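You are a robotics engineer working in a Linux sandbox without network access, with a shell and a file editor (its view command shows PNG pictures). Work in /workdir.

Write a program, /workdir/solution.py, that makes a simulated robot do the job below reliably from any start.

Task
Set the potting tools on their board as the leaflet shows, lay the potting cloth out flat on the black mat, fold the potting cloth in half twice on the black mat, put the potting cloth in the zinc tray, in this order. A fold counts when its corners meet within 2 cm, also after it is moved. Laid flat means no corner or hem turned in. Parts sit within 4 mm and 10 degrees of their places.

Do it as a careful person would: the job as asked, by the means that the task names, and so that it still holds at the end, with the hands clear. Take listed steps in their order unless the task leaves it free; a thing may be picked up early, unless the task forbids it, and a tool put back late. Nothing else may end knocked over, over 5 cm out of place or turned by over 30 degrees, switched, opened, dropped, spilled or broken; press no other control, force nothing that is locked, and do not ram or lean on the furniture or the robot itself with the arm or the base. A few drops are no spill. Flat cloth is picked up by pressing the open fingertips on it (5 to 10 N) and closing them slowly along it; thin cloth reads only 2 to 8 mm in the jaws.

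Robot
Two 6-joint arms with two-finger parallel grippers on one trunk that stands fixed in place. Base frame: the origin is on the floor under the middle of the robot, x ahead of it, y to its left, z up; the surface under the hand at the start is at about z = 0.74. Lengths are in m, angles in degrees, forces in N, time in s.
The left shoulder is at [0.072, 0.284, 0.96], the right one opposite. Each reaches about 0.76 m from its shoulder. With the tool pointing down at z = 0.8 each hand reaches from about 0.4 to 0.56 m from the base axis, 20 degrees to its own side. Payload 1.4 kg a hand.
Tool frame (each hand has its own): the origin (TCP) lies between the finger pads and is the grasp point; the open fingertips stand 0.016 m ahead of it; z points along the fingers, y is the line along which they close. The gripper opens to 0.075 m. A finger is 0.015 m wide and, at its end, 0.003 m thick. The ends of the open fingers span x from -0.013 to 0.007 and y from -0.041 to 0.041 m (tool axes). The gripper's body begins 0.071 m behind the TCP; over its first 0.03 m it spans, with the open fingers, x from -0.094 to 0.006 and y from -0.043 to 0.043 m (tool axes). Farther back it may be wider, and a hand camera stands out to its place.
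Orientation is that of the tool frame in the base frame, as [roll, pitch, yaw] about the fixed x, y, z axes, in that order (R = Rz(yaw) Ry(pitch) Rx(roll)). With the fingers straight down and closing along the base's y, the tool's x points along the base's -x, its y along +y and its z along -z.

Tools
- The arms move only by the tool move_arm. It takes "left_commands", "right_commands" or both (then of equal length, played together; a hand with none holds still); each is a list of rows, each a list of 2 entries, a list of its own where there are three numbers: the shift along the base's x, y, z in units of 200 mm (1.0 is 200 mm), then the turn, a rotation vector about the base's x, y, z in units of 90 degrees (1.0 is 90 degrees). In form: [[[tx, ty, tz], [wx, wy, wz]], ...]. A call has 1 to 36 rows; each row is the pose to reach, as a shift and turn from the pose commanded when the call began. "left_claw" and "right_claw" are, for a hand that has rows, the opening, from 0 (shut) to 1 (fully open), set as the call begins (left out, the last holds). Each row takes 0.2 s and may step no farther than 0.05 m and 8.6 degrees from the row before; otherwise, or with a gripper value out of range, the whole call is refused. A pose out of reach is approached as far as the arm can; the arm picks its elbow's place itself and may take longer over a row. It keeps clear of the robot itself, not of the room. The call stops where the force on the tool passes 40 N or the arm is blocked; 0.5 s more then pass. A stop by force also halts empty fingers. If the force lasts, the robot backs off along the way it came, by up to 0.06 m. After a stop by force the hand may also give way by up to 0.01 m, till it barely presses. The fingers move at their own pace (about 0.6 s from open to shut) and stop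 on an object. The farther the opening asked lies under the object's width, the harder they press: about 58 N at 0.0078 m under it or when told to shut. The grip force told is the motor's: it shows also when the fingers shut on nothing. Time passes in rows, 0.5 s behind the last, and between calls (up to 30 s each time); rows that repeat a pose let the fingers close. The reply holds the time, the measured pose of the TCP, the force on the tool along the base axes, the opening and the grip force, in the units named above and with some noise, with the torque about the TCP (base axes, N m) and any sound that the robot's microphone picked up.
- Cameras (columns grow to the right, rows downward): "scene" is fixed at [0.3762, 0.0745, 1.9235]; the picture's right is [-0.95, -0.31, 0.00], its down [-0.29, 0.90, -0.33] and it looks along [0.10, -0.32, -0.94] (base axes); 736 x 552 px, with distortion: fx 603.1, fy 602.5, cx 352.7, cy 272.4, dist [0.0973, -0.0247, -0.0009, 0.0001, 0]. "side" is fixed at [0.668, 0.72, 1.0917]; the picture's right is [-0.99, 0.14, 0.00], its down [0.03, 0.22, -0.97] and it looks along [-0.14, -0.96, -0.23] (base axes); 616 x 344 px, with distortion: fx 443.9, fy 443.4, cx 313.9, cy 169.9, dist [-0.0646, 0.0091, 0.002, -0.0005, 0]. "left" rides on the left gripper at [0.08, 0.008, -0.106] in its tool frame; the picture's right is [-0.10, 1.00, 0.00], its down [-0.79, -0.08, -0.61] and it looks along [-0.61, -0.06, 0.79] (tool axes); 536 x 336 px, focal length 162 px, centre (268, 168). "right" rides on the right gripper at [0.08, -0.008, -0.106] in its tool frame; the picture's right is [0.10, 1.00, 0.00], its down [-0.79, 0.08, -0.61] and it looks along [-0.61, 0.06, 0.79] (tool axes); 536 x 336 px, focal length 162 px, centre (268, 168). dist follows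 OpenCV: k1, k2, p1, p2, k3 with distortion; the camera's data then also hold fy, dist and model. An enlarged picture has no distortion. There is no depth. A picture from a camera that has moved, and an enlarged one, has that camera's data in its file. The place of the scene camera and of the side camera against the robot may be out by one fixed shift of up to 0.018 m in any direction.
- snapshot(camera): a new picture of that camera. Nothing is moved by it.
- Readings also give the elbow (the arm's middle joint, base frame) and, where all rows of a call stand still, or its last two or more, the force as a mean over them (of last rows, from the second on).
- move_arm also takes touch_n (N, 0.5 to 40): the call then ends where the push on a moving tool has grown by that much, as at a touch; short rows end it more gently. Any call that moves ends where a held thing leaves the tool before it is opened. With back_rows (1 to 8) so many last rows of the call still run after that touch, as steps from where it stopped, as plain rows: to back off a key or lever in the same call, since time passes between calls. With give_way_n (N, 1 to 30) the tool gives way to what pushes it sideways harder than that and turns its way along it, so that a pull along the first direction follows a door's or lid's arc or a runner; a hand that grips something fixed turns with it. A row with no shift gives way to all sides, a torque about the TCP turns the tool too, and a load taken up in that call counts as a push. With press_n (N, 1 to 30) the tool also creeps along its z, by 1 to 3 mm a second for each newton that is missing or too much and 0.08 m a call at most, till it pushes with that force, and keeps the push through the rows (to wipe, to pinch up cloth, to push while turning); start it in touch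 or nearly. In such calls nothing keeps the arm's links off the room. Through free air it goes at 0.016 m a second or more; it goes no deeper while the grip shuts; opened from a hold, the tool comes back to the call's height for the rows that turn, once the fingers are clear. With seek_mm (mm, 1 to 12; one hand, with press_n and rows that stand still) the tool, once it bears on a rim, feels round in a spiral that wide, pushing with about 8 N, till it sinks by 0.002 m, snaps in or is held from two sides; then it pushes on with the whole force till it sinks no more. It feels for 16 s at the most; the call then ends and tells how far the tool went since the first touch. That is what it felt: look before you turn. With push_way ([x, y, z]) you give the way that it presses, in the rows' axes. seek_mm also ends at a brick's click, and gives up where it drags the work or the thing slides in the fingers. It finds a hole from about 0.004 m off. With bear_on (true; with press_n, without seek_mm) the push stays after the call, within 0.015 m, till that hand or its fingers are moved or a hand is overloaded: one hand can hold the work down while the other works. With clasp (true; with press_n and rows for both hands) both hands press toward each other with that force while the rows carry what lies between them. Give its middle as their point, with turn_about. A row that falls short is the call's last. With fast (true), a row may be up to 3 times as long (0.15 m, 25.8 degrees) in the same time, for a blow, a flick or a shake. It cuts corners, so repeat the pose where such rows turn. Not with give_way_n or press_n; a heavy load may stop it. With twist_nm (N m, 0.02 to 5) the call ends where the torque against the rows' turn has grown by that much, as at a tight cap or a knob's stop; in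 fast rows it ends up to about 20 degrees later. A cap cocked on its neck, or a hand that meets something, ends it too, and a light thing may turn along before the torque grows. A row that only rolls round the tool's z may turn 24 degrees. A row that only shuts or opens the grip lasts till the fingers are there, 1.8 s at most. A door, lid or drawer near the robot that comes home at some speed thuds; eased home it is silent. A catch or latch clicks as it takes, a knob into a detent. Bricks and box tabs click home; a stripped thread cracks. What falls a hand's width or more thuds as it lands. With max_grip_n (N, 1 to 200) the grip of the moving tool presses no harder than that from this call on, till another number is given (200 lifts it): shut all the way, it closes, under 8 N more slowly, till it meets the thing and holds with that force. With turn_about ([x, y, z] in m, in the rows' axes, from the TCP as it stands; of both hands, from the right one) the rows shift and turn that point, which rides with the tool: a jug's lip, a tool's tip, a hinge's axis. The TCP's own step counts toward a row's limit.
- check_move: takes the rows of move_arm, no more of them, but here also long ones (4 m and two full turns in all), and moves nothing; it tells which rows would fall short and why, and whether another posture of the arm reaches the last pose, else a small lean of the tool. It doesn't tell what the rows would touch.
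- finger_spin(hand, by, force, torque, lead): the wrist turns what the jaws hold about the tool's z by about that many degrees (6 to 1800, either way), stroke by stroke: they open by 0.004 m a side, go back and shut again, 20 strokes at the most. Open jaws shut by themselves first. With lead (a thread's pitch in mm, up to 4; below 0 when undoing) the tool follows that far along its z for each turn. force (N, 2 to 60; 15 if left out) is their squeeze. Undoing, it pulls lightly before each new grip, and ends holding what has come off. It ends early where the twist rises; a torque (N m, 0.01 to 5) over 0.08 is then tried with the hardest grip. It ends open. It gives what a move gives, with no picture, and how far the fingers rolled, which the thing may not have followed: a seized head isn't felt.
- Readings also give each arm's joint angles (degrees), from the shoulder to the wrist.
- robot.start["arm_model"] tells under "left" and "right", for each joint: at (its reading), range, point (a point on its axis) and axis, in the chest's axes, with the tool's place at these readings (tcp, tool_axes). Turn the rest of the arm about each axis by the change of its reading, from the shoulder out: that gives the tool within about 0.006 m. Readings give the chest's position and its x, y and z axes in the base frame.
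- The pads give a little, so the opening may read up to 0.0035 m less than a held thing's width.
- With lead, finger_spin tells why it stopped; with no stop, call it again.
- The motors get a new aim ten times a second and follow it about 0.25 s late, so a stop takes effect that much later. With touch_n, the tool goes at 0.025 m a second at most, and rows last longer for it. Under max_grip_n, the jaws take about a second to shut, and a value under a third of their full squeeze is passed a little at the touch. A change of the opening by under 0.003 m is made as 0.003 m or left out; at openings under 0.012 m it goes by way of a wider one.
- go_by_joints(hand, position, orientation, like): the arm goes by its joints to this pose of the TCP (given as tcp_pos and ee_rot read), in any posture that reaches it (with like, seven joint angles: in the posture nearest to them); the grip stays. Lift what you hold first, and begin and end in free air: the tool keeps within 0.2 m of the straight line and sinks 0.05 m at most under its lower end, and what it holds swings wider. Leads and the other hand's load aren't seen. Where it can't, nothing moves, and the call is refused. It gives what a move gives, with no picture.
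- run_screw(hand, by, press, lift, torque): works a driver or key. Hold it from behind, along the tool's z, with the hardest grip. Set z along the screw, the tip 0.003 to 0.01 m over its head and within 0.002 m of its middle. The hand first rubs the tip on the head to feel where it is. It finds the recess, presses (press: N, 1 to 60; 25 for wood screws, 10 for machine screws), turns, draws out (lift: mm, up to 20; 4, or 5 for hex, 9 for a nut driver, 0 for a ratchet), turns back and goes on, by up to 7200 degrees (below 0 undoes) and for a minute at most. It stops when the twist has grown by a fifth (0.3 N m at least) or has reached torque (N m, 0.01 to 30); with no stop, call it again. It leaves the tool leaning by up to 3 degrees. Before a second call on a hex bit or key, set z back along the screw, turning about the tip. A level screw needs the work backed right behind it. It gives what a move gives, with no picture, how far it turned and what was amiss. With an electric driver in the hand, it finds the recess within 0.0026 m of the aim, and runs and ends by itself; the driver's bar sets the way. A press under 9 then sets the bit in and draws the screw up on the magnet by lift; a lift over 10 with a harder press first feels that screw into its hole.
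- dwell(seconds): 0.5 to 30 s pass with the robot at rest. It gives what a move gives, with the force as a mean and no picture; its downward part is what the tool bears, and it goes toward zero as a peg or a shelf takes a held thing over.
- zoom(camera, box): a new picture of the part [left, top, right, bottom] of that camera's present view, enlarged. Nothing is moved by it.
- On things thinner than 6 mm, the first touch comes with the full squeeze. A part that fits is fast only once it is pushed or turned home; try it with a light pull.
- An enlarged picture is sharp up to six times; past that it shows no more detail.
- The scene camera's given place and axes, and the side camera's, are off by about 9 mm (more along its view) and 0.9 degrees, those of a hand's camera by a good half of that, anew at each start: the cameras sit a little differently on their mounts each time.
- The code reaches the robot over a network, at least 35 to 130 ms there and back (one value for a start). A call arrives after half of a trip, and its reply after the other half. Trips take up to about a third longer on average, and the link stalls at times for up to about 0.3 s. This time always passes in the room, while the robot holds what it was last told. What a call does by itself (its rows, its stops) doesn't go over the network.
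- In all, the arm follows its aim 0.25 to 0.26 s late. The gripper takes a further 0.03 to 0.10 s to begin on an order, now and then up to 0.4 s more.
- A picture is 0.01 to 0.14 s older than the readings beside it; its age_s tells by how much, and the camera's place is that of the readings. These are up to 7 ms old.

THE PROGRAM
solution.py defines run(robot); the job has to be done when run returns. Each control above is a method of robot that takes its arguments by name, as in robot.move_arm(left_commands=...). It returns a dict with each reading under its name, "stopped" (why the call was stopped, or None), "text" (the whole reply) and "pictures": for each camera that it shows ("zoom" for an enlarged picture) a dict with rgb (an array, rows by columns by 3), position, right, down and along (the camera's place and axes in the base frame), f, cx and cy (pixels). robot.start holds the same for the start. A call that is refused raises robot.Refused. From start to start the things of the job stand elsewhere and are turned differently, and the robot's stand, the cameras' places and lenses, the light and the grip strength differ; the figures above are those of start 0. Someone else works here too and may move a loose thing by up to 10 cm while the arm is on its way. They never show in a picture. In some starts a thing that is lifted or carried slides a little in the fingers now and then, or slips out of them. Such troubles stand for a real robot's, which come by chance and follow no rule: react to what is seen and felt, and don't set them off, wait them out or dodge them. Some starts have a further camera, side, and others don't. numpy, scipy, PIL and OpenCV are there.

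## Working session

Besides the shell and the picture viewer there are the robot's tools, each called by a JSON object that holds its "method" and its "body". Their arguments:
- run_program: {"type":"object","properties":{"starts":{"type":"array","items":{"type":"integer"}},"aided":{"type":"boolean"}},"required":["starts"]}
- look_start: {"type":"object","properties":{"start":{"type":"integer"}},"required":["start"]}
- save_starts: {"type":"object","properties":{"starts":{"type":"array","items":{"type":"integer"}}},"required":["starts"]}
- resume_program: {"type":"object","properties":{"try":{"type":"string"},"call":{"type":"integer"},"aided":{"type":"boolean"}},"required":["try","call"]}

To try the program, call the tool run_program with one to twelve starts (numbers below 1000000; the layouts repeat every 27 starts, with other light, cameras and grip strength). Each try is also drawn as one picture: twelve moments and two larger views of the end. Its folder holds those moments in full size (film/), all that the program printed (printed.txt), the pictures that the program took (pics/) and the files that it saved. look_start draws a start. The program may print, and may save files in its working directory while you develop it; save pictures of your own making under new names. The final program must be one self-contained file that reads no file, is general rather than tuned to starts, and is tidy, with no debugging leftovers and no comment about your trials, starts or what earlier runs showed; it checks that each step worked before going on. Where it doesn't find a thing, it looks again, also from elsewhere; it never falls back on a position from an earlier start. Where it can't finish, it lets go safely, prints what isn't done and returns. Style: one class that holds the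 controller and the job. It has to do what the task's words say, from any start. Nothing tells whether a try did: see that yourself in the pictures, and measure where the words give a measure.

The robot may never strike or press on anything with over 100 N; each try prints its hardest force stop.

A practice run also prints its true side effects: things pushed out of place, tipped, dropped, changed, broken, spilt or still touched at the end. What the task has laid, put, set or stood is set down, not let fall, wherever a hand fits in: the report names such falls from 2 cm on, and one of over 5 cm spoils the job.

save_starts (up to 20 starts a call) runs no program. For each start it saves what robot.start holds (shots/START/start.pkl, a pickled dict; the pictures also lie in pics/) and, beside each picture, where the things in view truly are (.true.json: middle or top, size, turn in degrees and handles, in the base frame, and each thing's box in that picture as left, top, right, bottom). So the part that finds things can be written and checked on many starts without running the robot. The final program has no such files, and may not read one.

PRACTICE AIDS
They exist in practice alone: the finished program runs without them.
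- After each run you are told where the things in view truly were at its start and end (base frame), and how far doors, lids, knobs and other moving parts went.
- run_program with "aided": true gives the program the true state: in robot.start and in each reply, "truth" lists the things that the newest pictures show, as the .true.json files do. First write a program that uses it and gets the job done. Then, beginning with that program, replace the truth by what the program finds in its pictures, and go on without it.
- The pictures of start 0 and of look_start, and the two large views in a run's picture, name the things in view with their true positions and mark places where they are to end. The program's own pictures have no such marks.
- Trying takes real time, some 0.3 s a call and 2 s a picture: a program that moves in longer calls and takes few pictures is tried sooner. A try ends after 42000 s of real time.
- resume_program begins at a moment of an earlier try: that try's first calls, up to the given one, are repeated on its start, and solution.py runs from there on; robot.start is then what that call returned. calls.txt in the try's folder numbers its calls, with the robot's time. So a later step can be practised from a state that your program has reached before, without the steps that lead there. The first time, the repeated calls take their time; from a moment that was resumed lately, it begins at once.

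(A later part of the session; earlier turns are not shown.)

```bash
cd /workdir && cat src/h_plan.py | sed -n 95,175p; python -c "
import json;d=json.load(open('shots/3/pics/000_scene.true.json'))
import pprint
x=d if isinstance(d,list) else d.get('things',d)
print([t for t in (x if isinstance(x,list) else x.values()) if 'cloth' in str(t)[:200]])" 2>&1 | cut -c1-1200; ls shots/3 shots/3/*/ | head -20
```

```text
    def plan_carry(self, hand, points, start, wishes, hinge=None, others=None):
        """Tool poses, near the wished axes, that lead the fingertips from a start pose through points; and their cost.

        A hinge is the tool axis that lies along a held crease; others are the other hand's poses at the same times."""
        last, body = self.angles_for(hand, start)[0][None], hand_balls(0.01)
        body, turns = body[body[:, 2] < -0.005], NEAR_TURNS if hinge is None else hinge_turns(hinge)
        totals, layers = np.zeros(1), []
        for i, (p, wish) in enumerate(zip(points, wishes)):
            if hinge is None:
                T = tip_poses(np.concatenate([wish @ turns, turn([0, 0, heading(p - SHOULDER[hand])]) @ STANCES]), p)
                cost = 0.7 * (2 - T[:, :3, 1] @ wish[:, 1] - T[:, :3, 2] @ wish[:, 2])
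            else:
                T = tip_poses(wish @ turns, p)
                cost = 6 * (1 - T[:, :3, :3] @ hinge @ (wish @ hinge)) + (6 if i == len(points) - 1 else 2.5 if i > len(points) - 7 else 0.5) * (1 - T[:, :3, 2] @ wish[:, 2])
            q, slack = self.angles_for(hand, T)
            cost += 3 * np.maximum(0.2 - slack, 0)
            best = np.argsort(cost + 100 * (slack < 0.04))[:min(250, (slack >= 0.04).sum())]
            if not len(best):
                return None, math.inf
            T, q = T[best], q[best]
            room = self.clearance(hand, T, q, 0.01, skip=("table", OTHER[hand]))
            room = np.minimum(room, (placed(T, body[:, :3])[..., 2] - body[:, 3]).min(1) - MAT_Z + 0.018)
            cost = cost[best] + 60 * np.maximum(0.028 - room, 0) + 50 * (room < 0.008)
            if others is not None:
                cost += crowding(self.arms_apart({hand: T, OTHER[hand]: others[i][None]})) / 2
            steps = totals + 3 * (((q[:, None] - last) * [1, 1, 1, 1, 1, 0.6]) ** 2).sum(2)
            layers.append((T, steps.argmin(1)))
            totals, last = steps.min(1) + cost, q
        k, poses = totals.argmin(), []
        for T, back in layers[::-1]:
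            poses.insert(0, T[k])
            k = back[k]
        return poses, float(totals.min())

    def follow(self, plans, step=0.03, **options):
        """Leads one or both hands through their poses in step with each other."""
        last, paths = {h: self.where(h) for h in plans}, {h: [] for h in plans}
        for goals in zip(*plans.values()):
            goals = dict(zip(plans, goals))
            count = max(len(self.line(h, goals[h], step, last[h])) for h in plans)
            for h in plans:
                between = [blend(last[h], goals[h], (i + 1) / count) for i in range(count)]
                tips = np.linspace(apply(last[h], FINGERTIP), apply(goals[h], FINGERTIP), count + 1)[1:]
                paths[h] += list(self.angles_for(h, tip_poses(np.array(between)[:, :3, :3], tips))[0])
            last = goals
        return self.play(paths, **{"free": True, **options})

    def plan_routes(self, starts, routes, axes=None, creased=False):
        """Plans the fingertips' polylines from start poses; axes are the wished tool axes at their corners."""
        plans, costs, tasks = {}, {}, {}
        points, at = waypoints([[apply(starts[h], FINGERTIP), *routes[h]] for h in routes], 0.06)
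        for h, p in zip(routes, points):
            marks = [pose(R) for R in [starts[h][:3, :3], *(axes[h] if axes else [starts[h][:3, :3]] * len(routes[h]))]]
            wishes = [blend(marks[math.ceil(s) - 1], marks[math.ceil(s)], s - math.ceil(s) + 1)[:3, :3] for s in at]
            tasks[h] = (h, p, starts[h], wishes, unit(np.cross(starts[h][:3, 1], UP)) @ starts[h][:3, :3] if creased else None)
            plans[h], costs[h] = self.plan_carry(*tasks[h])
            if costs[h] >= 50:
                return plans, costs[h]
        if len(plans) == 2 and crowding(self.arms_apart({h: np.array(plans[h]) for h in HANDS})).any():
            for h in (*HANDS, HANDS[0]):
                plans[h], costs[h] = self.plan_carry(*tasks[h], plans[OTHER[h]])
        return plans, sum(costs.values())

    def carry(self, routes, axes=None, step=0.03, **options):
        """Leads the fingertips of one or both hands along polylines; returns False if there is no clear way."""
        plans, cost = self.plan_routes({h: self.where(h) for h in routes}, routes, axes)
        if cost < 50:
            self.follow(plans, step, **options)
        return cost < 50

    def passable(self, plans):
        """Whether the robot itself finds the hands' way through these poses clear of its body and of its other arm."""
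        rows = {}
        for h, poses in plans.items():
            origin = tool_pose(h, self.aim[h])
            goals = [tool_pose(h, q) for q in self.angles_for(h, np.array(poses))[0]]
            rows[h + "_commands"] = [(pose_change(origin, T) / ROW_UNITS[:, None]).tolist() for T in goals[:36]]
        try:
            return shortfall(self.robot.check_move(**rows)) < 0.004
        except self.robot.Refused:
            return True
[{'name': 'potting cloth', 'centre': [0.403, 0.189, 0.764], 'corners': [[0.444, 0.279, 0.755], [0.318, 0.282, 0.751], [0.363, 0.115, 0.743], [0.496, 0.089, 0.743]], 'top_z': 0.808, 'own_corners': [[0.318, 0.282, 0.751], [0.393, 0.177, 0.743], [0.482, 0.076, 0.743], [0.383, 0.258, 0.777]], 'lies_open': 0.2, 'box': [296, 219, 356, 303]}]
shots/3:
pics
start.pkl

shots/3/pics/:
000_left.json
000_left.png
000_left.true.json
000_right.json
000_right.png
000_right.true.json
000_scene.json
000_scene.png
000_scene.true.json
000_side.json
000_side.png
000_side.true.json
```

```bash
cd /workdir && grep -n "" runs/059_start24/dev.txt | cut -c1-260 | tail -42; grep -n "" runs/059_start17/dev.txt | cut -c1-260 | tail -48 | head -44; cat exp/devhead.py exp/clib.py | head -120
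```

```text
134:   tray moved [-2.5  2.5]
135:STRIP 020_strip share 0.513 flaw 3 [382, 190, 381, 189] [1, 1, 2, 1] 5 facing -128 here 1.9/0.9 best 1.3/0.9 swing 50 by [-0.027 -0.008] {'01': [-1, 5, -4], '23': [-1, 2, 1]}
136:CHECKPOINT strip call 381 clock 663.8
137:real {'go_by_joints': 46, 'move_arm': 667, 'snapshot': 24, 'zoom': 22, 'dwell': 4, 'move_armP': 246, 'check_move': 0} cpu 37
138:   fold: grip 50 mid [0.373 0.136] way 140 [0.8 0.5 9.1] tilt [34, 3]
139:   shift left [0.4 1.1] 0.98 known 0.65
140:   shift right [-0.6  4.4] 0.99 known 0.84
141:   pinch left lean 24 0.0035 [[-2, 0, 7], [-2, 1, 4], [-7, 3, 5]]
142:   pinch right lean 28 0.0038 [[0, 3, 6], [-1, 3, 4], [2, 2, 4]]
143:   hems moved [-12. -12.  36.  38.]
144:   laid {'01': [15, -14, 0], '02': [17, -20, 0], '03': [14, 0, 0], '12': [2, -6, 0], '13': [-1, 14, 0], '23': [-3, 20, 0]}
145:   board share 0.94 [-0.1  0.1]
146:FOLD 026_fold2 share 0.263 {'01': [15, -15, 0], '02': [17, -21, 0], '03': [14, -1, 0], '12': [2, -6, 0], '13': [-1, 14, 0], '23': [-3, 20, 0]} top 0.765 t 718 n 412
147:CHECKPOINT fold2 call 415 clock 719.7
148:real {'go_by_joints': 57, 'move_arm': 730, 'snapshot': 25, 'zoom': 25, 'dwell': 4, 'move_armP': 269, 'check_move': 0} cpu 43
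149:   board share 0.94 [ 0.1 -0.1]
150:PACKET 027_packet share 0.269 [189, 188, 198, 205] swing 91 {'01': [15, -15, 0], '02': [17, -21, 0], '03': [14, -1, 0], '12': [2, -6, 0], '13': [-1, 14, 0], '23': [-3, 20, 0]}
151:   stroke left [0. 0. 0.] 80 [[-2, -1, 5], [-2, -1, 4], [6, 2, 5]]
152:   board share 0.94 [-0. -0.]
153:PACKET 028_packet share 0.266 [188, 184, 198, 207] swing 23 {'01': [19, 7, 0], '02': [26, 7, 0], '03': [6, 12, 0], '12': [7, 0, 0], '13': [-13, 5, 0], '23': [-20, 5, 0]}
154:   stroke left [0. 0. 0.] 23 [[-1, 1, 5], [-2, 1, 4], [-2, 0, 5]]
155:   board share 0.94 [ 0. -0.]
156:   tray moved [ 2.5 -2.5]
157:PACKET 029_packet share 0.267 [189, 183, 199, 208] swing 7 {'01': [16, 13, 0], '02': [22, 14, 0], '03': [2, 13, 0], '12': [6, 1, 0], '13': [-14, 0, 0], '23': [-20, -1, 0]}
158:   tow inf False size [0.189 0.183 0.199 0.208]
159:   board share 0.94 [-0.1  0.1]
160:   tray moved [-2.5  2.5]
161:PACKET 030_packet share 0.267 [189, 183, 199, 208] swing 6 {'01': [16, 13, 0], '02': [22, 14, 0], '03': [2, 13, 0], '12': [6, 1, 0], '13': [-14, 0, 0], '23': [-20, -1, 0]}
162:   tow inf False size [0.189 0.183 0.199 0.208]
163:   board share 0.94 [-0.  -0.1]
164:   tray moved [ 0.  -2.5]
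165:PACKET 031_packet share 0.267 [189, 183, 199, 208] swing 6 {'01': [16, 13, 0], '02': [22, 14, 0], '03': [2, 13, 0], '12': [6, 1, 0], '13': [-14, 0, 0], '23': [-20, -1, 0]}
166:   tow inf False size [0.189 0.183 0.199 0.208]
167:   board share 0.94 [-0. -0.]
168:   tray moved [0.  2.5]
169:PACKET 032_packet share 0.267 [189, 183, 199, 208] swing 6 {'01': [16, 13, 0], '02': [22, 14, 0], '03': [2, 13, 0], '12': [6, 1, 0], '13': [-14, 0, 0], '23': [-20, -1, 0]}
170:   tow inf False size [0.189 0.183 0.199 0.208]
171:   board share 0.94 [0.1 0.1]
172:PACKET 033_packet share 0.268 [189, 183, 199, 208] swing 6 {'01': [16, 13, 0], '02': [22, 14, 0], '03': [2, 13, 0], '12': [6, 1, 0], '13': [-14, 0, 0], '23': [-20, -1, 0]}
173:   tow inf False size [0.189 0.183 0.199 0.208]
174:STOWED False
175:real {'go_by_joints': 64, 'move_arm': 763, 'snapshot': 30, 'zoom': 29, 'dwell': 4, 'move_armP': 302, 'check_move': 0} cpu 47
163:   hems moved [ 12.  -9. -19.  24.]
164:   board share 0.99 [-0. -0.]
165:   tray moved [ 2.5 -2.5]
166:STRIP 034_strip share 0.463 flaw 38 [338, 190, 357, 188] [4, 3, 3, 2] 2 facing -91 here 1.6/0.8 best 1.1/0.9 swing 10 by [0.015 0.09 ] {'03': [-24, 11, -2], '12': [18, 10, -3]}
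167:   stroke right [53. -2.  0.] 0 [[-1, 0, 2], [-2, 0, 1], [58, -1, 2]]
168:   board share 0.99 [-0.  0.]
169:STRIP 035_strip share 0.505 flaw 9 [381, 190, 375, 189] [9, 2, 8, 4] 5 facing -89 here 1.1/0.8 best 1.2/0.9 swing 10 by [-0.016  0.097] {'03': [-20, 7, -2], '12': [19, 9, -3]}
170:   stroke right [-24.  -0.   0.] 0 [[0, 1, 5], [0, 1, 4], [-13, 4, 5]]
171:   board share 0.99 [ 0. -0.]
172:   tray moved [-2.5  2.5]
173:STRIP 036_strip share 0.507 flaw 7 [379, 188, 380, 189] [7, 2, 7, 3] 8 facing -89 here 1.1/0.8 best 1.2/0.9 swing 10 by [-0.009  0.095] {'03': [-21, 7, -3], '12': [19, 9, -3]}
174:CHECKPOINT strip call 500 clock 929.3
175:real {'go_by_joints': 79, 'move_arm': 901, 'snapshot': 27, 'zoom': 32, 'dwell': 9, 'move_armP': 357, 'check_move': 0} cpu 81
176:   fold: grip 92 mid [ 0.375 -0.029] way -177 [0.8 0.3 5.5] tilt [27, 34]
177:   shift left [3.6 0.6] 0.90 known 0.84
178:   shift right [-3.4  0.4] 0.98 known 0.61
179:   pinch left lean 24 0.004 [[0, 0, 4], [-2, 0, 1], [-1, 1, 1]]
180:   pinch right lean 28 0.004 [[-1, 2, 5], [-1, 1, 2], [-2, 2, 3]]
181:   hems moved [ 21. -24. -23.  20.]
182:   laid {'01': [-4, -3, -2], '02': [-35, 10, -1], '03': [-22, 9, 0], '12': [-31, 13, 1], '13': [-18, 12, 2], '23': [13, -1, 1]}
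183:   board share 0.99 [-0.  0.]
184:   tray moved [ 2.5 -2.5]
185:FOLD 042_fold2 share 0.263 {'01': [-5, -3, -2], '02': [-35, 10, -1], '03': [-22, 9, 0], '12': [-30, 13, 1], '13': [-17, 12, 2], '23': [13, -1, 1]} top 0.775 t 979 n 528
186:CHECKPOINT fold2 call 531 clock 981.3
187:real {'go_by_joints': 85, 'move_arm': 952, 'snapshot': 28, 'zoom': 35, 'dwell': 10, 'move_armP': 383, 'check_move': 1} cpu 86
188:   board share 0.99 [ 0. -0.]
189:PACKET 043_packet share 0.267 [189, 188, 192, 209] swing 60 {'01': [-5, -3, -2], '02': [-35, 10, -1], '03': [-22, 9, 0], '12': [-30, 13, 1], '13': [-17, 12, 2], '23': [13, -1, 1]}
190:   stroke right [0. 0. 0.] 60 [[1, 1, 5], [1, 1, 4], [3, 12, 6]]
191:   board share 0.99 [0. 0.]
192:PACKET 044_packet share 0.267 [189, 187, 194, 209] swing 24 {'01': [-2, -5, -2], '02': [-35, -11, -1], '03': [-23, -5, 0], '12': [-33, -6, 1], '13': [-21, 0, 2], '23': [12, 6, 1]}
193:   stroke right [0. 0. 0.] 25 [[-1, -2, 5], [-1, -2, 4], [2, 4, 5]]
194:   board share 0.99 [ 0. -0.]
195:PACKET 045_packet share 0.267 [188, 187, 195, 209] swing 8 {'01': [0, -5, -3], '02': [-30, -20, -2], '03': [-20, -11, -1], '12': [-30, -15, 1], '13': [-20, -6, 2], '23': [10, 9, 1]}
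196:   tow inf False size [0.188 0.187 0.195 0.209]
197:   board share 0.99 [-0. -0.]
198:PACKET 046_packet share 0.267 [188, 187, 195, 209] swing 8 {'01': [0, -5, -3], '02': [-30, -20, -2], '03': [-20, -11, -1], '12': [-30, -15, 1], '13': [-20, -6, 2], '23': [10, 9, 1]}
199:   tow inf False size [0.188 0.187 0.195 0.209]
200:   board share 0.99 [-0.  0.]
201:PACKET 047_packet share 0.267 [188, 187, 195, 209] swing 8 {'01': [0, -5, -3], '02': [-30, -20, -2], '03': [-20, -11, -1], '12': [-30, -15, 1], '13': [-20, -6, 2], '23': [10, 9, 1]}
202:   tow inf False size [0.188 0.187 0.195 0.209]
203:   board share 0.99 [0. 0.]
204:PACKET 048_packet share 0.267 [188, 187, 195, 209] swing 8 {'01': [0, -5, -3], '02': [-30, -20, -2], '03': [-20, -11, -1], '12': [-30, -15, 1], '13': [-20, -6, 2], '23': [10, 9, 1]}
205:   tow inf False size [0.188 0.187 0.195 0.209]
206:   board share 0.99 [-0. -0.]


import pickle, time, glob, os
from PIL import Image
np.set_printoptions(precision=3, suppress=True, linewidth=200)
LOG = open('dev.txt', 'w')
def log(*a):
    print(*a, file=LOG); LOG.flush()
def slim(cam):
    return {k: v for k, v in vars(cam).items() if k not in ('image', 'tones', 'maps')}
def things(r):
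    return {t['name']: t for t in r['truth']}
class Counted:
    def __init__(s, robot):
        s._cap = [3200]; s._r = robot; s.start = robot.start; s.Refused = robot.Refused; s.n = 0; s.real = {}; s.truth = {t['name']: t for t in robot.start.get('truth', [])}
    def __getattr__(s, k):
        f = getattr(s._r, k)
        def g(**a):
            s.n += 1
            t0 = time.time(); r = f(**a); key = k + ('P' if 'press_n' in a else ''); s.real[key] = s.real.get(key, 0) + time.time() - t0
            if r.get('clock',0)>getattr(s,'_cap',[1e9])[0]: s._cap[0]+=60;raise TimeoutError
            if r.get('truth'): s.truth.update({t['name']: t for t in r['truth']})
            if r.get('stopped'): log('   [stop]', s.n, r['stopped'][:70])
            if 'short' in r.get('text',''): i=r['text'].index('short');log('   [short]',s.n,r['text'][max(0,i-80):i+120].replace('\n',' '))
            return r
        return g
def ck_key(r): return 'ck_%.1f_%.3f_%.3f' % (r['clock'], r['left_tcp_pos'][0], r['right_tcp_pos'][1])
def checkpoint(j, name=''):
    j.reading = j.robot.dwell(seconds=0.5)
    d = {k: v for k, v in vars(j).items() if k not in ('robot', 'reading', 'sightings')}
    d['_n'] = j.robot.n; d['_pos'] = (j.reading['clock'], j.reading['left_tcp_pos'], j.reading['right_tcp_pos'])
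    pickle.dump(d, open('ck_%d.pkl' % j.robot.n, 'wb')); log('CHECKPOINT', name, 'call', j.robot.n, 'clock', j.reading['clock'])
def restore(robot):
    r = robot.start; best = None
    for f in sorted(glob.glob('/workdir/runs/*/ck_*.pkl'))[::-1][:400]:
        d = pickle.load(open(f, 'rb')); c, l, rr = d['_pos']
        e = abs(c - r['clock']) * .01 + norm(np.subtract(l, r['left_tcp_pos'])) + norm(np.subtract(rr, r['right_tcp_pos']))
        if best is None or e < best[0]: best = (e, d, f)
        if e < 3e-4: break
    log('restored', best[2], best[0])
    j = PottingJob.__new__(PottingJob); vars(j).update(best[1]); j.robot = Counted(robot); j.robot.n = j._n; j.reading = r
    j.aim_lost=dict.fromkeys(HANDS,True);vars(j).setdefault('rolls',{});vars(j).setdefault('handled',set())
    if j.band['left'].ndim==1: j.band={h:np.tile(FRICTION_BAND,(2,1)) for h in HANDS}
    return j
def ortho_view(cam, T, half, res):
    xs = np.arange(-half, half, res) + res / 2
    X, Y = np.meshgrid(xs, xs[::-1]); return sample(cam.rgb, project(cam, apply(T, np.stack([X, Y, 0 * X], -1))))
def box_round(cam, P, margin=8):
    u = project(cam, P); lo = u.min(0) - margin; hi = u.max(0) + margin; h, w = cam.rgb.shape[:2]
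    return [max(0, lo[0]), max(0, lo[1]), min(w, hi[0]), min(h, hi[1])]
FRAMES = []
def frame(im, label=''):
    im = np.ascontiguousarray(im); cv2.putText(im, str(label), (4, 16), 0, .55, (255, 255, 0), 1)
    Image.fromarray(im).save('f_%03d.png' % len(FRAMES)); FRAMES.append(label)
def draw_view(v,truth=None):
    im=np.ascontiguousarray(v.rgb[::-1]);H=im.shape[0]
    def px(p): q=(np.asarray(p)[:2]-v.origin)/PLAN_STEP;return int(q[0]),int(H-1-q[1])
    for c in v.corners:
        col=(0,255,0) if c.own>.5 else (255,128,0) if c.own>.1 else (0,128,255)
        for s in c.sides: cv2.line(im,px(c.tip),px(c.tip+.02*s),col,1)
    if truth is not None:
        for k,p in enumerate(truth): cv2.putText(im,str(k),px(p),0,.5,(0,255,255))
    for p in getattr(v,'marks',[]): cv2.circle(im,px(p),3,(255,0,255),-1)
    return im[60:-60,60:-60]
def true_corners(j): return np.array(j.robot.truth['potting cloth']['own_corners'])
def top(j,label=''):
    if not hasattr(j,'backdrop'): j.backdrop=None
    v=j.look_at_cloth();t=j.robot.truth['potting cloth'];C=true_corners(j)
    frame(draw_view(v,C),'%s %.2f %.2f'%(label,t['lies_open'],v.share))
    log(label,'corners',np.round(C*1e3).astype(int).tolist(),t['lies_open'],t['top_z'],'t %.0f'%j.reading['clock'],'n',j.robot.n)
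    return v,C
def side(j,label='',name='side',box=None):
    frame(j.picture(name,box).rgb,label)
    log(label,'corners',np.round(true_corners(j)*1e3).astype(int).tolist(),'tips',j.tip('left'),j.tip('right'),j.gap('left'),j.gap('right'))
def side_zoom(j,label,p,half=.08):
    c=camera_of(j.robot.snapshot(camera='side')['pictures']['side']);side(j,label,'side',box_round(c,box_corners(p,half),0))
def hem_pinch(j,h,tip,u,n,gap=.035,inset=.006,end=.009):
    for k in range(3):
        p=tip+u*(gap/2+end)+n*(inset+.003*k)
        T,c=j.pinch_pose(h,p,heading(u),gap,.1);ok=j.pinch(h,T,gap)
        log(h,'pinch cost %.1f'%c,'lean',round(np.degrees(np.arccos(-T[2,2]))),ok,j.gap(h),(j.pressed-apply(T,FINGERTIP))*1e3,(j.shut-apply(T,FINGERTIP))*1e3,(j.tip(h)-j.shut)*1e3)
        frame(j.picture(h,[188,90,348,190]).rgb,'lift')
        if ok: return True
        j.work_jaws([h],gap)
def dev_hang(j):
    j.robot.snapshot(camera='left');log('   hang',np.round(true_corners(j)*1e3).astype(int).tolist(),j.tip('left'),j.tip('right'))
def dev_end(j): pass
def tray_things(j):
    T=j.robot.truth;d={}
    for n,t in T.items():
        if 'size' in t and any(k in n for k in ('bottle','blower','tub','spool')): d[n]=[solid(pose(p=t['centre']),(0,0,t['size'][2]/2),t['size'][0]/2)]
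        elif 'mini' in n: d[n]=[solid(flat_pose(*t['centre'],math.radians(t['yaw'])),np.array(t['size'])/2)]
    return d
def keep_view(j,v,k):
    pickle.dump(dict(origin=v.origin,tones=v.tones.astype(np.float16),unk=v.unk,rgb=v.rgb,truth=j.robot.truth['potting cloth']),open('v_%s.pkl'%k,'wb'))
def times(j): log('real',{k:round(v) for k,v in j.robot.real.items()},'cpu %.0f'%time.process_time())
def near_view(j,p,label,half=.07):
    v=j.look_at_cloth('scene',np.asarray(p)[:2],half);frame(cv2.resize(v.rgb[::-1],None,fx=2,fy=2),label);return v
def nearest_hand(j,p,along,gap):
    o={h:j.pinch_pose(h,p[:2],along,gap) for h in HANDS};h=min(o,key=lambda h:o[h][1]+norm(p[:2]-SHOULDER[h][:2]));return h,o[h][0],o[h][1]
def misfit(j):
    C=true_corners(j);d={(a,b):round(norm(C[a]-C[b])*1e3) for a,b in itertools.combinations(range(4),2)};return {k:v for k,v in d.items() if v<90}
def sidepic(j,label,p,half=.2):
    if 'side' in j.gains:
        c=camera_of(j.robot.snapshot(camera='side')['pictures']['side']);frame(cv2.resize(j.picture('side',box_round(c,box_corners(p,half),0)).rgb,None,fx=.8,fy=.8),label)
def crease_fold(j,pts,along,L,ends,way,gap=.035,drag=.04,swing=0):
    axes={}
    for h,p in pts.items():
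        T,c=j.pinch_pose(h,p,along,gap,.05);log(h,'cost',c);j.travel(h,shifted(T,.06*UP),gap,still=0)
        ok=j.pinch(h,T,gap);axes[h]=T[:3,:3]
        if not ok: return
    j.carry({h:[np.r_[p,MAT_Z+L+.035]] for h,p in pts.items()},free=False)
    mid=np.r_[np.mean(list(pts.values()),0),MAT_Z+L/2];sidepic(j,'hang',mid);dev_hang(j)
    R=turn([0,0,swing])
    log('lay',j.carry({h:j.lay_route(ends[h],way,L,drag) for h in pts},{h:[R@axes[h]]*5 for h in pts},free=False));sidepic(j,'laid',mid);dev_hang(j)
    j.let_go(list(pts),gap);j.park();v,C=top(j,'fold');log(misfit(j));sidepic(j,'free',mid)
    return v,C
```

```bash
cd /workdir
cat > exp/slib.py <<'EOF'
class Hold:
    def __init__(s,j,force=7,inset=.026,gap=FOLD_GAP):
        s.j=j;v=j.cloth_in_sight();st=oblong(v,j.stage[1])
        g=min(j.crease_grips(v,st.corners,(0,2),(HEM_INSET,0,inset,0)),key=lambda g:g.cost);s.g,s.poses,s.v,s.st=g,g.poses,v,st
        s.way=across(g.u)*-np.sign(across(g.u)[0]);s.o=g.middle
        C=true_corners(j);s.C0=C.copy();lead=[i for i in range(4) if (C[i,:2]-C[:,:2].mean(0))@s.way>0];trail=[i for i in range(4) if i not in lead]
        s.order=sorted(trail,key=lambda i:-C[i,2]);s.order+=sorted(lead,key=lambda i:(i-s.order[0])%2);log('order',s.order,'mid',s.o,'mat',j.mat[:2,3],'tray',j.tray[:2,3],list(j.gains))
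        for h,T in s.poses.items(): j.travel(h,shifted(T,.06*UP),gap,still=2)
        shifts={h:j.cloth_shift(h,v,apply(T,FINGERTIP)[:2]) for h,T in s.poses.items()}
        s.at={h:shifted(T,lift_to(shifts[h],0.)) for h,T in s.poses.items()}
        s.closed='left' if g.u@st.facing>0 else 'right';s.open=OTHER[s.closed];log('open hand',s.open)
        j.touch_down(s.at,gap,force,.003)
        for grip in (6,25): j.work_jaws(s.at,0,max_grip_n=grip,**j.push(s.at,force))
        s.rel('shut');log('   hems moved',np.round((true_corners(j)-s.C0)[s.order,:2]@s.way*1e3))
        j.follow({h:[shifted(j.where(h),.012*UP)] for h in HANDS},.015);s.rel('lift')
    def rel(s,tag):
        j,g=s.j,s.g
        j.robot.snapshot(camera='left');C=true_corners(j)+np.r_[offset(j),0];m=j.tip(s.open);out=SIDE[s.open]*g.u
        r=[[int((c-m)[:2]@s.way*1e3),int((c-m)[:2]@out*1e3),int((c[2]-.742)*1e3)] for c in C[s.order]]
        log('  ',tag,'s %d z %d/%d'%((m[:2]-s.o)@s.way*1e3,(m[2]-MAT_Z)*1e3,(j.tip(s.closed)[2]-MAT_Z)*1e3),[int(np.degrees(math.atan2(-j.where(h)[:2,2]@s.way,-j.where(h)[2,2]))) for h in (s.open,s.closed)],str(r).replace(', ',' '),'MAX %d'%max([0,*misfit(j).values()]),[round(j.gap(h)*1e3,1) for h in (s.open,s.closed)]);return np.array(r)
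    def pic(s,tag):
        j=s.j;m=(j.tip('left')+j.tip('right'))/2;P=box_corners(np.r_[m[:2]-.03*s.way,MAT_Z+.07],.12);ims=[]
        for name in('scene','side'):
            if name in j.gains:
                c=camera_of(j.robot.snapshot(camera=name)['pictures'][name]) if name=='side' else j.scene
                r=j.picture(name,box_round(c,P,0)).rgb;ims.append(cv2.resize(r,(300,250),interpolation=cv2.INTER_AREA))
        ims.append(cv2.resize(j.picture(s.open,[128,0,408,230]).rgb,(300,250)));frame(np.hstack(ims),tag)
    def pose(s,h,a,zo,zc,t,w=0):
        g=s.g;out=lift_to(SIDE[s.open]*g.u,0.);way=lift_to(s.way,0.)
        R=turn(math.radians(t)*np.cross(UP,way))@s.poses[h][:3,:3]
        p=np.r_[s.o+a*s.way,MAT_Z+zo]+out*(g.reach+w)
        if h!=s.open: p=p+(zc-zo)*UP-out*math.sqrt(4*g.reach**2-(zc-zo)**2)
        return tip_poses(R[None],p)[0]
    def raw(s,*route,step=.03,**kw):
        j=s.j;plans={h:[] for h in HANDS}
        for r in route:
            a,zo,zc,t,w=(*r,0)[:5]
            for h in HANDS:
                for d in sorted(range(-80,81,4),key=abs):
                    T=s.pose(h,a/1e3,zo/1e3,zc/1e3,t+d,w/1e3);sl,room=j.pose_quality(h,T[None],.01,skip=('table',OTHER[h]))
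                    if sl[0]>.05 and room[0]>.008: break
                else: return log('no pose',h,r)
                plans[h].append(T)
        ap=j.arms_apart({h:np.array(plans[h]) for h in HANDS}).min()
        if ap<.004: return log('crowded',ap,route)
        j.follow(plans,step,free=False,**kw);return True
EOF
cat > exp/s1.py <<'EOF'
def run(robot):
    j=restore_from(robot,'/workdir/runs/059_start17/ck_412.pkl');j.keep=0;j.robot.n=412
    guarded(body,j);times(j)
def body(j):
    H=Hold(j,10)
    if min(j.gap(h) for h in HANDS)<.003: return
    H.raw((0,110,110,0),(-70,125,190,10));H.rel('back');H.pic('back')
    for a in(20,70,110,140):
        H.raw((a,125,190,10));H.rel('roll')
        if a in(70,140): H.pic(a)
    H.raw((165,95,120,0));H.rel('down')
EOF
./mk.sh clib ilib plib slib s1 && python -c "import ast;ast.parse(open('solution.py').read())"; ls runs/059_start17/ck*
```

```text
runs/059_start17/ck_329.pkl
runs/059_start17/ck_358.pkl
runs/059_start17/ck_412.pkl
runs/059_start17/ck_451.pkl
runs/059_start17/ck_500.pkl
runs/059_start17/ck_531.pkl
runs/059_start17/ck_62.pkl
```

{"method": "resume_program", "body": {"try": "059_start17", "call": 412, "aided": true}}

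```text
start 17: the program ran to its end; ended at 794 s after 22 calls; force stops 0; side effects: potting cloth is still touched; picture: runs/060_start17/film.png
truly, at the start (base frame, m): tool board middle [0.461, 0.298, 0.751], turned -112.0 degrees; red mini spade middle [0.61, -0.527, 0.753], turned 103.0 degrees; yellow mini rake middle [0.453, -0.564, 0.754], turned 103.0 degrees; blue mini brush middle [0.663, -0.517, 0.753], turned 103.0 degrees; purple mini dibber middle [0.505, -0.552, 0.753], turned 103.0 degrees; white mini fork middle [0.558, -0.538, 0.753], turned 103.0 degrees; squeeze bottle middle [0.565, -0.403, 0.807], turned 13.0 degrees; air blower middle [0.637, -0.387, 0.8], turned 13.0 degrees; sealed powder tub middle [0.493, -0.42, 0.767], turned 13.0 degrees; twine spool middle [0.421, -0.436, 0.769], turned 13.0 degrees; potting cloth middle [0.507, -0.035, 0.765], its own corners [[0.425, 0.06, 0.743], [0.491, -0.026, 0.743], [0.563, -0.165, 0.743], [0.447, 0.042, 0.751]], 19% lying open; black mat top [0.486, -0.05, 0.742], turned -90.0 degrees; kit tray top [0.548, -0.494, 0.744], turned 13.0 degrees; zinc tray middle [0.548, -0.494, 0.748], turned 13.0 degrees
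truly, at the end (base frame, m): tool board middle [0.47, 0.311, 0.751], turned -114.0 degrees; red mini spade middle [0.61, -0.527, 0.753], turned 103.0 degrees; yellow mini rake middle [0.453, -0.564, 0.754], turned 103.0 degrees; blue mini brush middle [0.663, -0.517, 0.753], turned 103.0 degrees; purple mini dibber middle [0.505, -0.552, 0.753], turned 103.0 degrees; white mini fork middle [0.558, -0.538, 0.753], turned 103.0 degrees; squeeze bottle middle [0.565, -0.403, 0.807], turned 13.0 degrees; air blower middle [0.637, -0.387, 0.8], turned 13.0 degrees; sealed powder tub middle [0.493, -0.42, 0.767], turned 13.0 degrees; twine spool middle [0.421, -0.436, 0.769], turned 13.0 degrees; potting cloth middle [0.475, -0.093, 0.746], its own corners [[0.655, -0.014, 0.745], [0.301, -0.007, 0.744], [0.311, -0.002, 0.744], [0.642, -0.007, 0.743]], 47% lying open; black mat top [0.486, -0.05, 0.742], turned -90.0 degrees; kit tray top [0.548, -0.494, 0.744], turned 13.0 degrees; zinc tray middle [0.548, -0.494, 0.748], turned 13.0 degrees
```

```bash
cd /workdir; cut -c1-220 runs/060_start17/dev.txt; grep -n "pinch\|hems moved\|STRIP\|fold:" runs/059_start17/dev.txt | tail -22 | cut -c1-200
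```

```text
   board share 0.99 [-0.  0.]
order [3, 0, 1, 2] mid [ 0.464 -0.093] mat [ 0.473 -0.043] tray [ 0.547 -0.484] ['scene', 'right', 'left', 'side']
   shift left [2.6 0.6] 0.98 known 0.84
   shift right [-2.6  0.6] 0.99 known 0.61
open hand left
   shut s 0 z 0/1 [0, 0] [[-167 13 1] [-180 6 3] [173 18 2] [163 23 2]] MAX 15 [2.5, 3.7]
   hems moved [ 20.  11. -11. -24.]
   lift s 0 z 8/15 [0, 0] [[-166 13 1] [-179 6 3] [174 19 2] [164 23 2]] MAX 15 [2.5, 3.7]
real {'snapshot': 2, 'zoom': 1, 'go_by_joints': 9, 'move_arm': 17, 'move_armP': 31} cpu 2
129:STRIP 017_strip share 0.515 flaw 2 [381, 189, 381, 190] [1, 2, 2, 2] 2 facing -179 here 56.8/55.1 best 1.5/0.9 swing 90 by [0.054 0.001] {'03': [2, 3, 1], '12': [-2, 4, 0]}
132:STRIP 018_strip share 0.514 flaw 2 [381, 189, 382, 190] [1, 2, 2, 1] 0 facing -154 here 118.7/117.1 best 1.3/0.9 swing 70 by [-0.01  0.06] {'03': [1, 4, 1], '12': [-4, 2, 0]}
135:STRIP 019_strip share 0.513 flaw 2 [378, 189, 383, 190] [2, 1, 2, 2] 1 facing -138 here 4.6/3.1 best 1.3/0.9 swing 40 by [0.029 0.035] {'03': [-1, 4, 1], '12': [-4, 1, 0]}
138:STRIP 020_strip share 0.512 flaw 2 [382, 190, 374, 190] [1, 1, 1, 1] 2 facing -113 here 52.8/52.2 best 1.1/0.9 swing 29 by [-0.039  0.037] {'03': [-2, 3, 1], '12': [-4, -1, 1]}
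141:STRIP 021_strip share 0.513 flaw 2 [380, 189, 382, 189] [2, 1, 2, 1] 1 facing -89 here 1.0/0.8 best 1.1/0.9 swing 0 by [-0.005  0.031] {'03': [-4, 2, 1], '12': [-3, -3, 1]}
144:   fold: grip 90 mid [ 0.375 -0.015] way -179 [0.8 0.3 5.7] tilt [27, 34]
147:   pinch left lean 24 0.0025 [[-1, 1, 4], [-3, 2, 1], [-2, 3, 1]]
148:   pinch right lean 28 0.0037 [[-1, 1, 5], [-2, 1, 2], [-3, 2, 3]]
149:   hems moved [ 11. -10. -21.  20.]
152:STRIP 027_strip share 0.470 flaw 38 [338, 190, 359, 190] [3, 1, 5, 1] 3 facing -89 here 1.0/0.8 best 1.1/0.9 swing 0 by [-0.004  0.032] {'03': [-12, 6, -1], '12': [8, 3, 1]}
155:STRIP 028_strip share 0.509 flaw 4 [380, 187, 378, 190] [2, 2, 4, 1] 4 facing -90 here 1.6/0.8 best 1.1/0.9 swing 10 by [0.014 0.09 ] {'03': [-13, 6, -2], '12': [8, 3, 1]}
158:   fold: grip 88 mid [ 0.375 -0.001] way 178 [0.8 0.3 6.1] tilt [27, 34]
161:   pinch left lean 24 0.0028 [[0, 0, 4], [-2, 1, 1], [1, 4, 3]]
162:   pinch right lean 28 0.0034 [[-1, 3, 5], [-2, 2, 2], [-1, 3, 3]]
163:   hems moved [ 12.  -9. -19.  24.]
166:STRIP 034_strip share 0.463 flaw 38 [338, 190, 357, 188] [4, 3, 3, 2] 2 facing -91 here 1.6/0.8 best 1.1/0.9 swing 10 by [0.015 0.09 ] {'03': [-24, 11, -2], '12': [18, 10, -3]}
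169:STRIP 035_strip share 0.505 flaw 9 [381, 190, 375, 189] [9, 2, 8, 4] 5 facing -89 here 1.1/0.8 best 1.2/0.9 swing 10 by [-0.016  0.097] {'03': [-20, 7, -2], '12': [19, 9, -3]}
173:STRIP 036_strip share 0.507 flaw 7 [379, 188, 380, 189] [7, 2, 7, 3] 8 facing -89 here 1.1/0.8 best 1.2/0.9 swing 10 by [-0.009  0.095] {'03': [-21, 7, -3], '12': [19, 9, -3]}
176:   fold: grip 92 mid [ 0.375 -0.029] way -177 [0.8 0.3 5.5] tilt [27, 34]
179:   pinch left lean 24 0.004 [[0, 0, 4], [-2, 0, 1], [-1, 1, 1]]
180:   pinch right lean 28 0.004 [[-1, 2, 5], [-1, 1, 2], [-2, 2, 3]]
181:   hems moved [ 21. -24. -23.  20.]
```

```bash
cd /workdir && python - <<'EOF'
from ed import *
sub('exp/slib.py',"""        for grip in (6,25): j.work_jaws(s.at,0,max_grip_n=grip,**j.push(s.at,force))
""","""        if pics: s.close_up('down')
        for grip in (6,25): j.work_jaws(s.at,0,max_grip_n=grip,**j.push(s.at,force))
        if pics: s.close_up('shut')
""")
sub('exp/slib.py',"gap=FOLD_GAP):","gap=FOLD_GAP,pics=False):")
sub('exp/slib.py',"    def pose(s,","""    def close_up(s,tag):
        j=s.j;P=box_corners(j.tip(s.open),.05);ims=[]
        for name in('scene','side'):
            if name in j.gains:
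                c=camera_of(j.robot.snapshot(camera=name)['pictures'][name]) if name=='side' else j.scene
                r=j.picture(name,box_round(c,P,0)).rgb;ims.append(cv2.resize(r,(360,300),interpolation=cv2.INTER_AREA))
        ims.append(cv2.resize(j.picture(s.open,[198,70,338,186]).rgb,(360,300)));frame(np.hstack(ims),tag)
    def pose(s,""")
sub('exp/s1.py',"H=Hold(j,10)","H=Hold(j,7,pics=True);H.close_up('lift')")
EOF
./mk.sh clib ilib plib slib s1
```

```text
(no output)
```

{"method": "resume_program", "body": {"try": "059_start17", "call": 412, "aided": true}}

```text
start 17: the program ran to its end; ended at 795 s after 33 calls; force stops 0; side effects: potting cloth is still touched; picture: runs/061_start17/film.png
truly, at the start (base frame, m): tool board middle [0.461, 0.298, 0.751], turned -112.0 degrees; red mini spade middle [0.61, -0.527, 0.753], turned 103.0 degrees; yellow mini rake middle [0.453, -0.564, 0.754], turned 103.0 degrees; blue mini brush middle [0.663, -0.517, 0.753], turned 103.0 degrees; purple mini dibber middle [0.505, -0.552, 0.753], turned 103.0 degrees; white mini fork middle [0.558, -0.538, 0.753], turned 103.0 degrees; squeeze bottle middle [0.565, -0.403, 0.807], turned 13.0 degrees; air blower middle [0.637, -0.387, 0.8], turned 13.0 degrees; sealed powder tub middle [0.493, -0.42, 0.767], turned 13.0 degrees; twine spool middle [0.421, -0.436, 0.769], turned 13.0 degrees; potting cloth middle [0.507, -0.035, 0.765], its own corners [[0.425, 0.06, 0.743], [0.491, -0.026, 0.743], [0.563, -0.165, 0.743], [0.447, 0.042, 0.751]], 19% lying open; black mat top [0.486, -0.05, 0.742], turned -90.0 degrees; kit tray top [0.548, -0.494, 0.744], turned 13.0 degrees; zinc tray middle [0.548, -0.494, 0.748], turned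 13.0 degrees
truly, at the end (base frame, m): tool board middle [0.47, 0.311, 0.751], turned -114.0 degrees; red mini spade middle [0.61, -0.527, 0.753], turned 103.0 degrees; yellow mini rake middle [0.453, -0.564, 0.754], turned 103.0 degrees; blue mini brush middle [0.663, -0.517, 0.753], turned 103.0 degrees; purple mini dibber middle [0.505, -0.552, 0.753], turned 103.0 degrees; white mini fork middle [0.558, -0.538, 0.753], turned 103.0 degrees; squeeze bottle middle [0.565, -0.403, 0.807], turned 13.0 degrees; air blower middle [0.637, -0.387, 0.8], turned 13.0 degrees; sealed powder tub middle [0.493, -0.42, 0.767], turned 13.0 degrees; twine spool middle [0.421, -0.436, 0.769], turned 13.0 degrees; potting cloth middle [0.475, -0.092, 0.746], its own corners [[0.656, -0.013, 0.745], [0.301, -0.007, 0.743], [0.307, -0.005, 0.744], [0.642, -0.006, 0.743]], 47% lying open; black mat top [0.486, -0.05, 0.742], turned -90.0 degrees; kit tray top [0.548, -0.494, 0.744], turned 13.0 degrees; zinc tray middle [0.548, -0.494, 0.748], turned 13.0 degrees
```

```bash
cd /workdir; cut -c1-220 runs/061_start17/dev.txt | tail -n +5; python fg.py runs/061_start17 1
```

```text
open hand left
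   shut s 0 z 1/2 [0, 0] [[-165 14 1] [-179 6 3] [175 17 1] [168 20 2]] MAX 16 [2.5, 3.4]
   hems moved [ 20.  10. -11. -20.]
   lift s -1 z 9/15 [0, 0] [[-165 13 1] [-179 6 3] [175 18 1] [169 19 2]] MAX 16 [2.5, 3.4]
real {'snapshot': 7, 'zoom': 9, 'go_by_joints': 13, 'move_arm': 20, 'move_armP': 35} cpu 2
```

View /workdir/tmp/m.png

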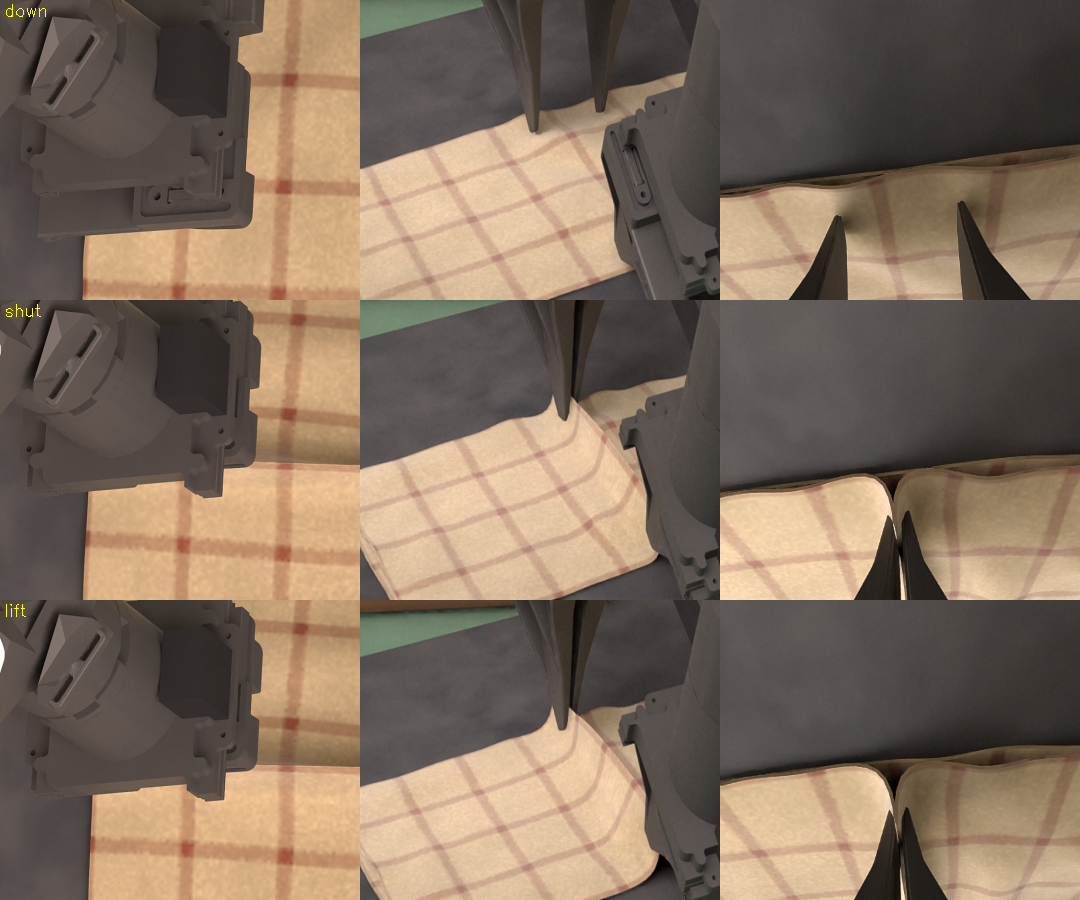

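```bash
cd /workdir && python - <<'EOF'
from ed import *
between('exp/slib.py',"        j.touch_down(s.at,gap,force,.003)","        if pics: s.close_up('shut')","""        groups=[s.at] if not pre else [{h:s.at[h]} for h in(s.closed,s.open)]
        for at in groups:
            j.touch_down(at,gap,force,.003)
            if pics and s.open in at: s.close_up('down')
            for grip in (6,25): j.work_jaws(at,0,max_grip_n=grip,**j.push(at,force))
            if s.open not in at:
                j.follow({h:[shifted(j.where(h),pre*UP)] for h in at},.015);s.rel('pre');s.close_up('pre')
""")
sub('exp/slib.py',"pics=False):","pics=False,pre=0):")
sub('exp/slib.py',"j.follow({h:[shifted(j.where(h),.012*UP)] for h in HANDS},.015);s.rel('lift')","j.follow({h:[shifted(s.at[h],max(pre,.012)*UP)] for h in HANDS},.015)")
sub('exp/s1.py',"H=Hold(j,7,pics=True);H.close_up('lift')","H=Hold(j,7,pics=True,pre=.025)")
EOF
sed -n 10,22p exp/slib.py; ./mk.sh clib ilib plib slib s1
```

```text
        s.at={h:shifted(T,lift_to(shifts[h],0.)) for h,T in s.poses.items()}
        s.closed='left' if g.u@st.facing>0 else 'right';s.open=OTHER[s.closed];log('open hand',s.open)
        groups=[s.at] if not pre else [{h:s.at[h]} for h in(s.closed,s.open)]
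        for at in groups:
            j.touch_down(at,gap,force,.003)
            if pics and s.open in at: s.close_up('down')
            for grip in (6,25): j.work_jaws(at,0,max_grip_n=grip,**j.push(at,force))
            if s.open not in at:
                j.follow({h:[shifted(j.where(h),pre*UP)] for h in at},.015);s.rel('pre');s.close_up('pre')
        if pics: s.close_up('shut')
        s.rel('shut');log('   hems moved',np.round((true_corners(j)-s.C0)[s.order,:2]@s.way*1e3))
        j.follow({h:[shifted(s.at[h],max(pre,.012)*UP)] for h in HANDS},.015)
    def rel(s,tag):
```

{"method": "resume_program", "body": {"try": "059_start17", "call": 412, "aided": true}}

```text
start 17: the program ran to its end; ended at 805 s after 39 calls; force stops 0; side effects: potting cloth is still touched; picture: runs/062_start17/film.png
truly, at the start (base frame, m): tool board middle [0.461, 0.298, 0.751], turned -112.0 degrees; red mini spade middle [0.61, -0.527, 0.753], turned 103.0 degrees; yellow mini rake middle [0.453, -0.564, 0.754], turned 103.0 degrees; blue mini brush middle [0.663, -0.517, 0.753], turned 103.0 degrees; purple mini dibber middle [0.505, -0.552, 0.753], turned 103.0 degrees; white mini fork middle [0.558, -0.538, 0.753], turned 103.0 degrees; squeeze bottle middle [0.565, -0.403, 0.807], turned 13.0 degrees; air blower middle [0.637, -0.387, 0.8], turned 13.0 degrees; sealed powder tub middle [0.493, -0.42, 0.767], turned 13.0 degrees; twine spool middle [0.421, -0.436, 0.769], turned 13.0 degrees; potting cloth middle [0.507, -0.035, 0.765], its own corners [[0.425, 0.06, 0.743], [0.491, -0.026, 0.743], [0.563, -0.165, 0.743], [0.447, 0.042, 0.751]], 19% lying open; black mat top [0.486, -0.05, 0.742], turned -90.0 degrees; kit tray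 top [0.548, -0.494, 0.744], turned 13.0 degrees; zinc tray middle [0.548, -0.494, 0.748], turned 13.0 degrees
truly, at the end (base frame, m): tool board middle [0.47, 0.311, 0.751], turned -114.0 degrees; red mini spade middle [0.61, -0.527, 0.753], turned 103.0 degrees; yellow mini rake middle [0.453, -0.564, 0.754], turned 103.0 degrees; blue mini brush middle [0.663, -0.517, 0.753], turned 103.0 degrees; purple mini dibber middle [0.505, -0.552, 0.753], turned 103.0 degrees; white mini fork middle [0.558, -0.538, 0.753], turned 103.0 degrees; squeeze bottle middle [0.565, -0.403, 0.807], turned 13.0 degrees; air blower middle [0.637, -0.387, 0.8], turned 13.0 degrees; sealed powder tub middle [0.493, -0.42, 0.767], turned 13.0 degrees; twine spool middle [0.421, -0.436, 0.769], turned 13.0 degrees; potting cloth middle [0.473, -0.098, 0.747], its own corners [[0.653, -0.019, 0.745], [0.299, -0.017, 0.745], [0.314, -0.008, 0.744], [0.628, -0.007, 0.743]], 46% lying open; black mat top [0.486, -0.05, 0.742], turned -90.0 degrees; kit tray top [0.548, -0.494, 0.744], turned 13.0 degrees; zinc tray middle [0.548, -0.494, 0.748], turned 13.0 degrees
```

```bash
cd /workdir; cut -c1-220 runs/062_start17/dev.txt | tail -n +5; python fg.py runs/062_start17 1
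```

```text
open hand left
   pre s 5 z 55/28 [0, 0] [[-185 5 2] [-189 3 1] [174 11 1] [176 9 2]] MAX 5 [49.6, 3.1]
   shut s -2 z 1/28 [0, 0] [[-162 10 1] [-177 0 3] [179 10 2] [168 16 2]] MAX 18 [5.3, 3.1]
   hems moved [ 21.  10.  -9. -23.]
real {'snapshot': 7, 'zoom': 10, 'go_by_joints': 15, 'move_arm': 58, 'move_armP': 65} cpu 2
```

View /workdir/tmp/m.png

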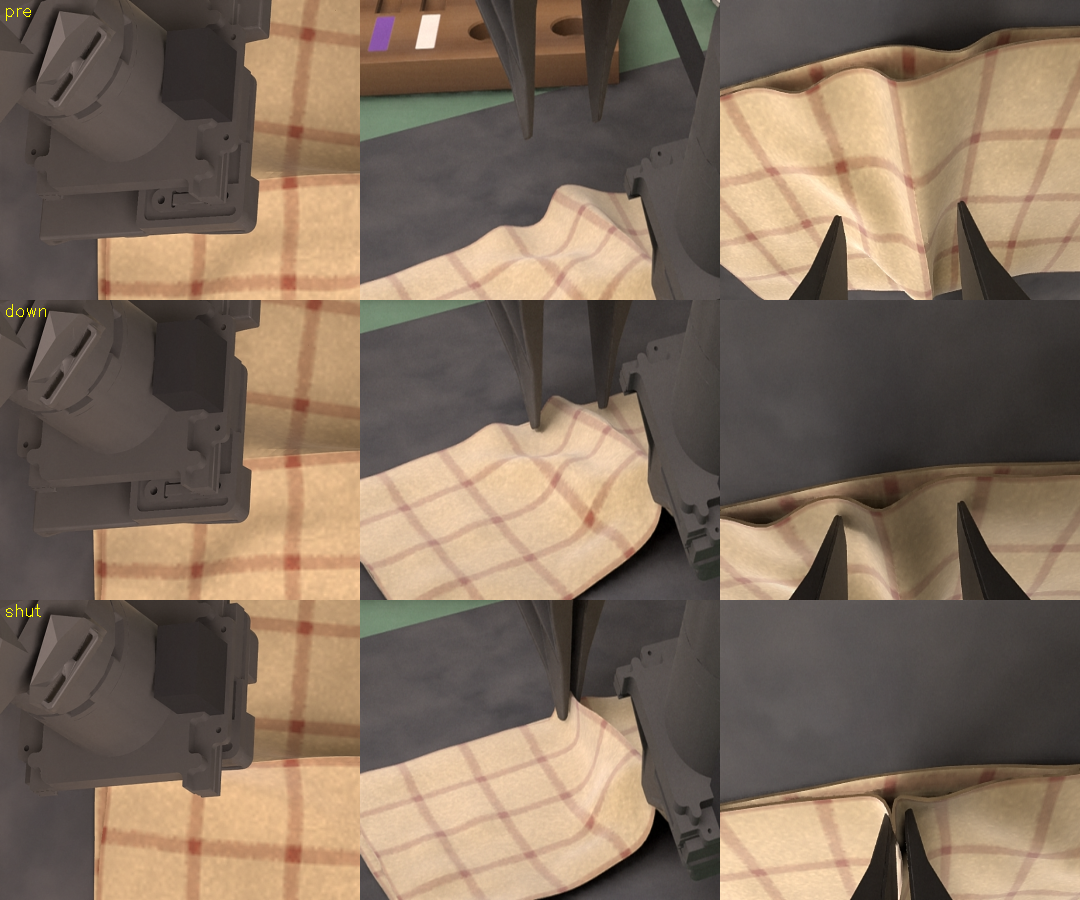

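```bash
cd /workdir && python - <<'EOF'
from ed import *
sub('exp/s1.py',"H=Hold(j,7,pics=True,pre=.025)","H=Hold(j,7,.038)")
sub('exp/s1.py',"if min(j.gap(h) for h in HANDS)<.003: return","if not all(.003<j.gap(h)<.005 for h in HANDS): return")
EOF
./mk.sh clib ilib plib slib s1
```

```text
(no output)
```

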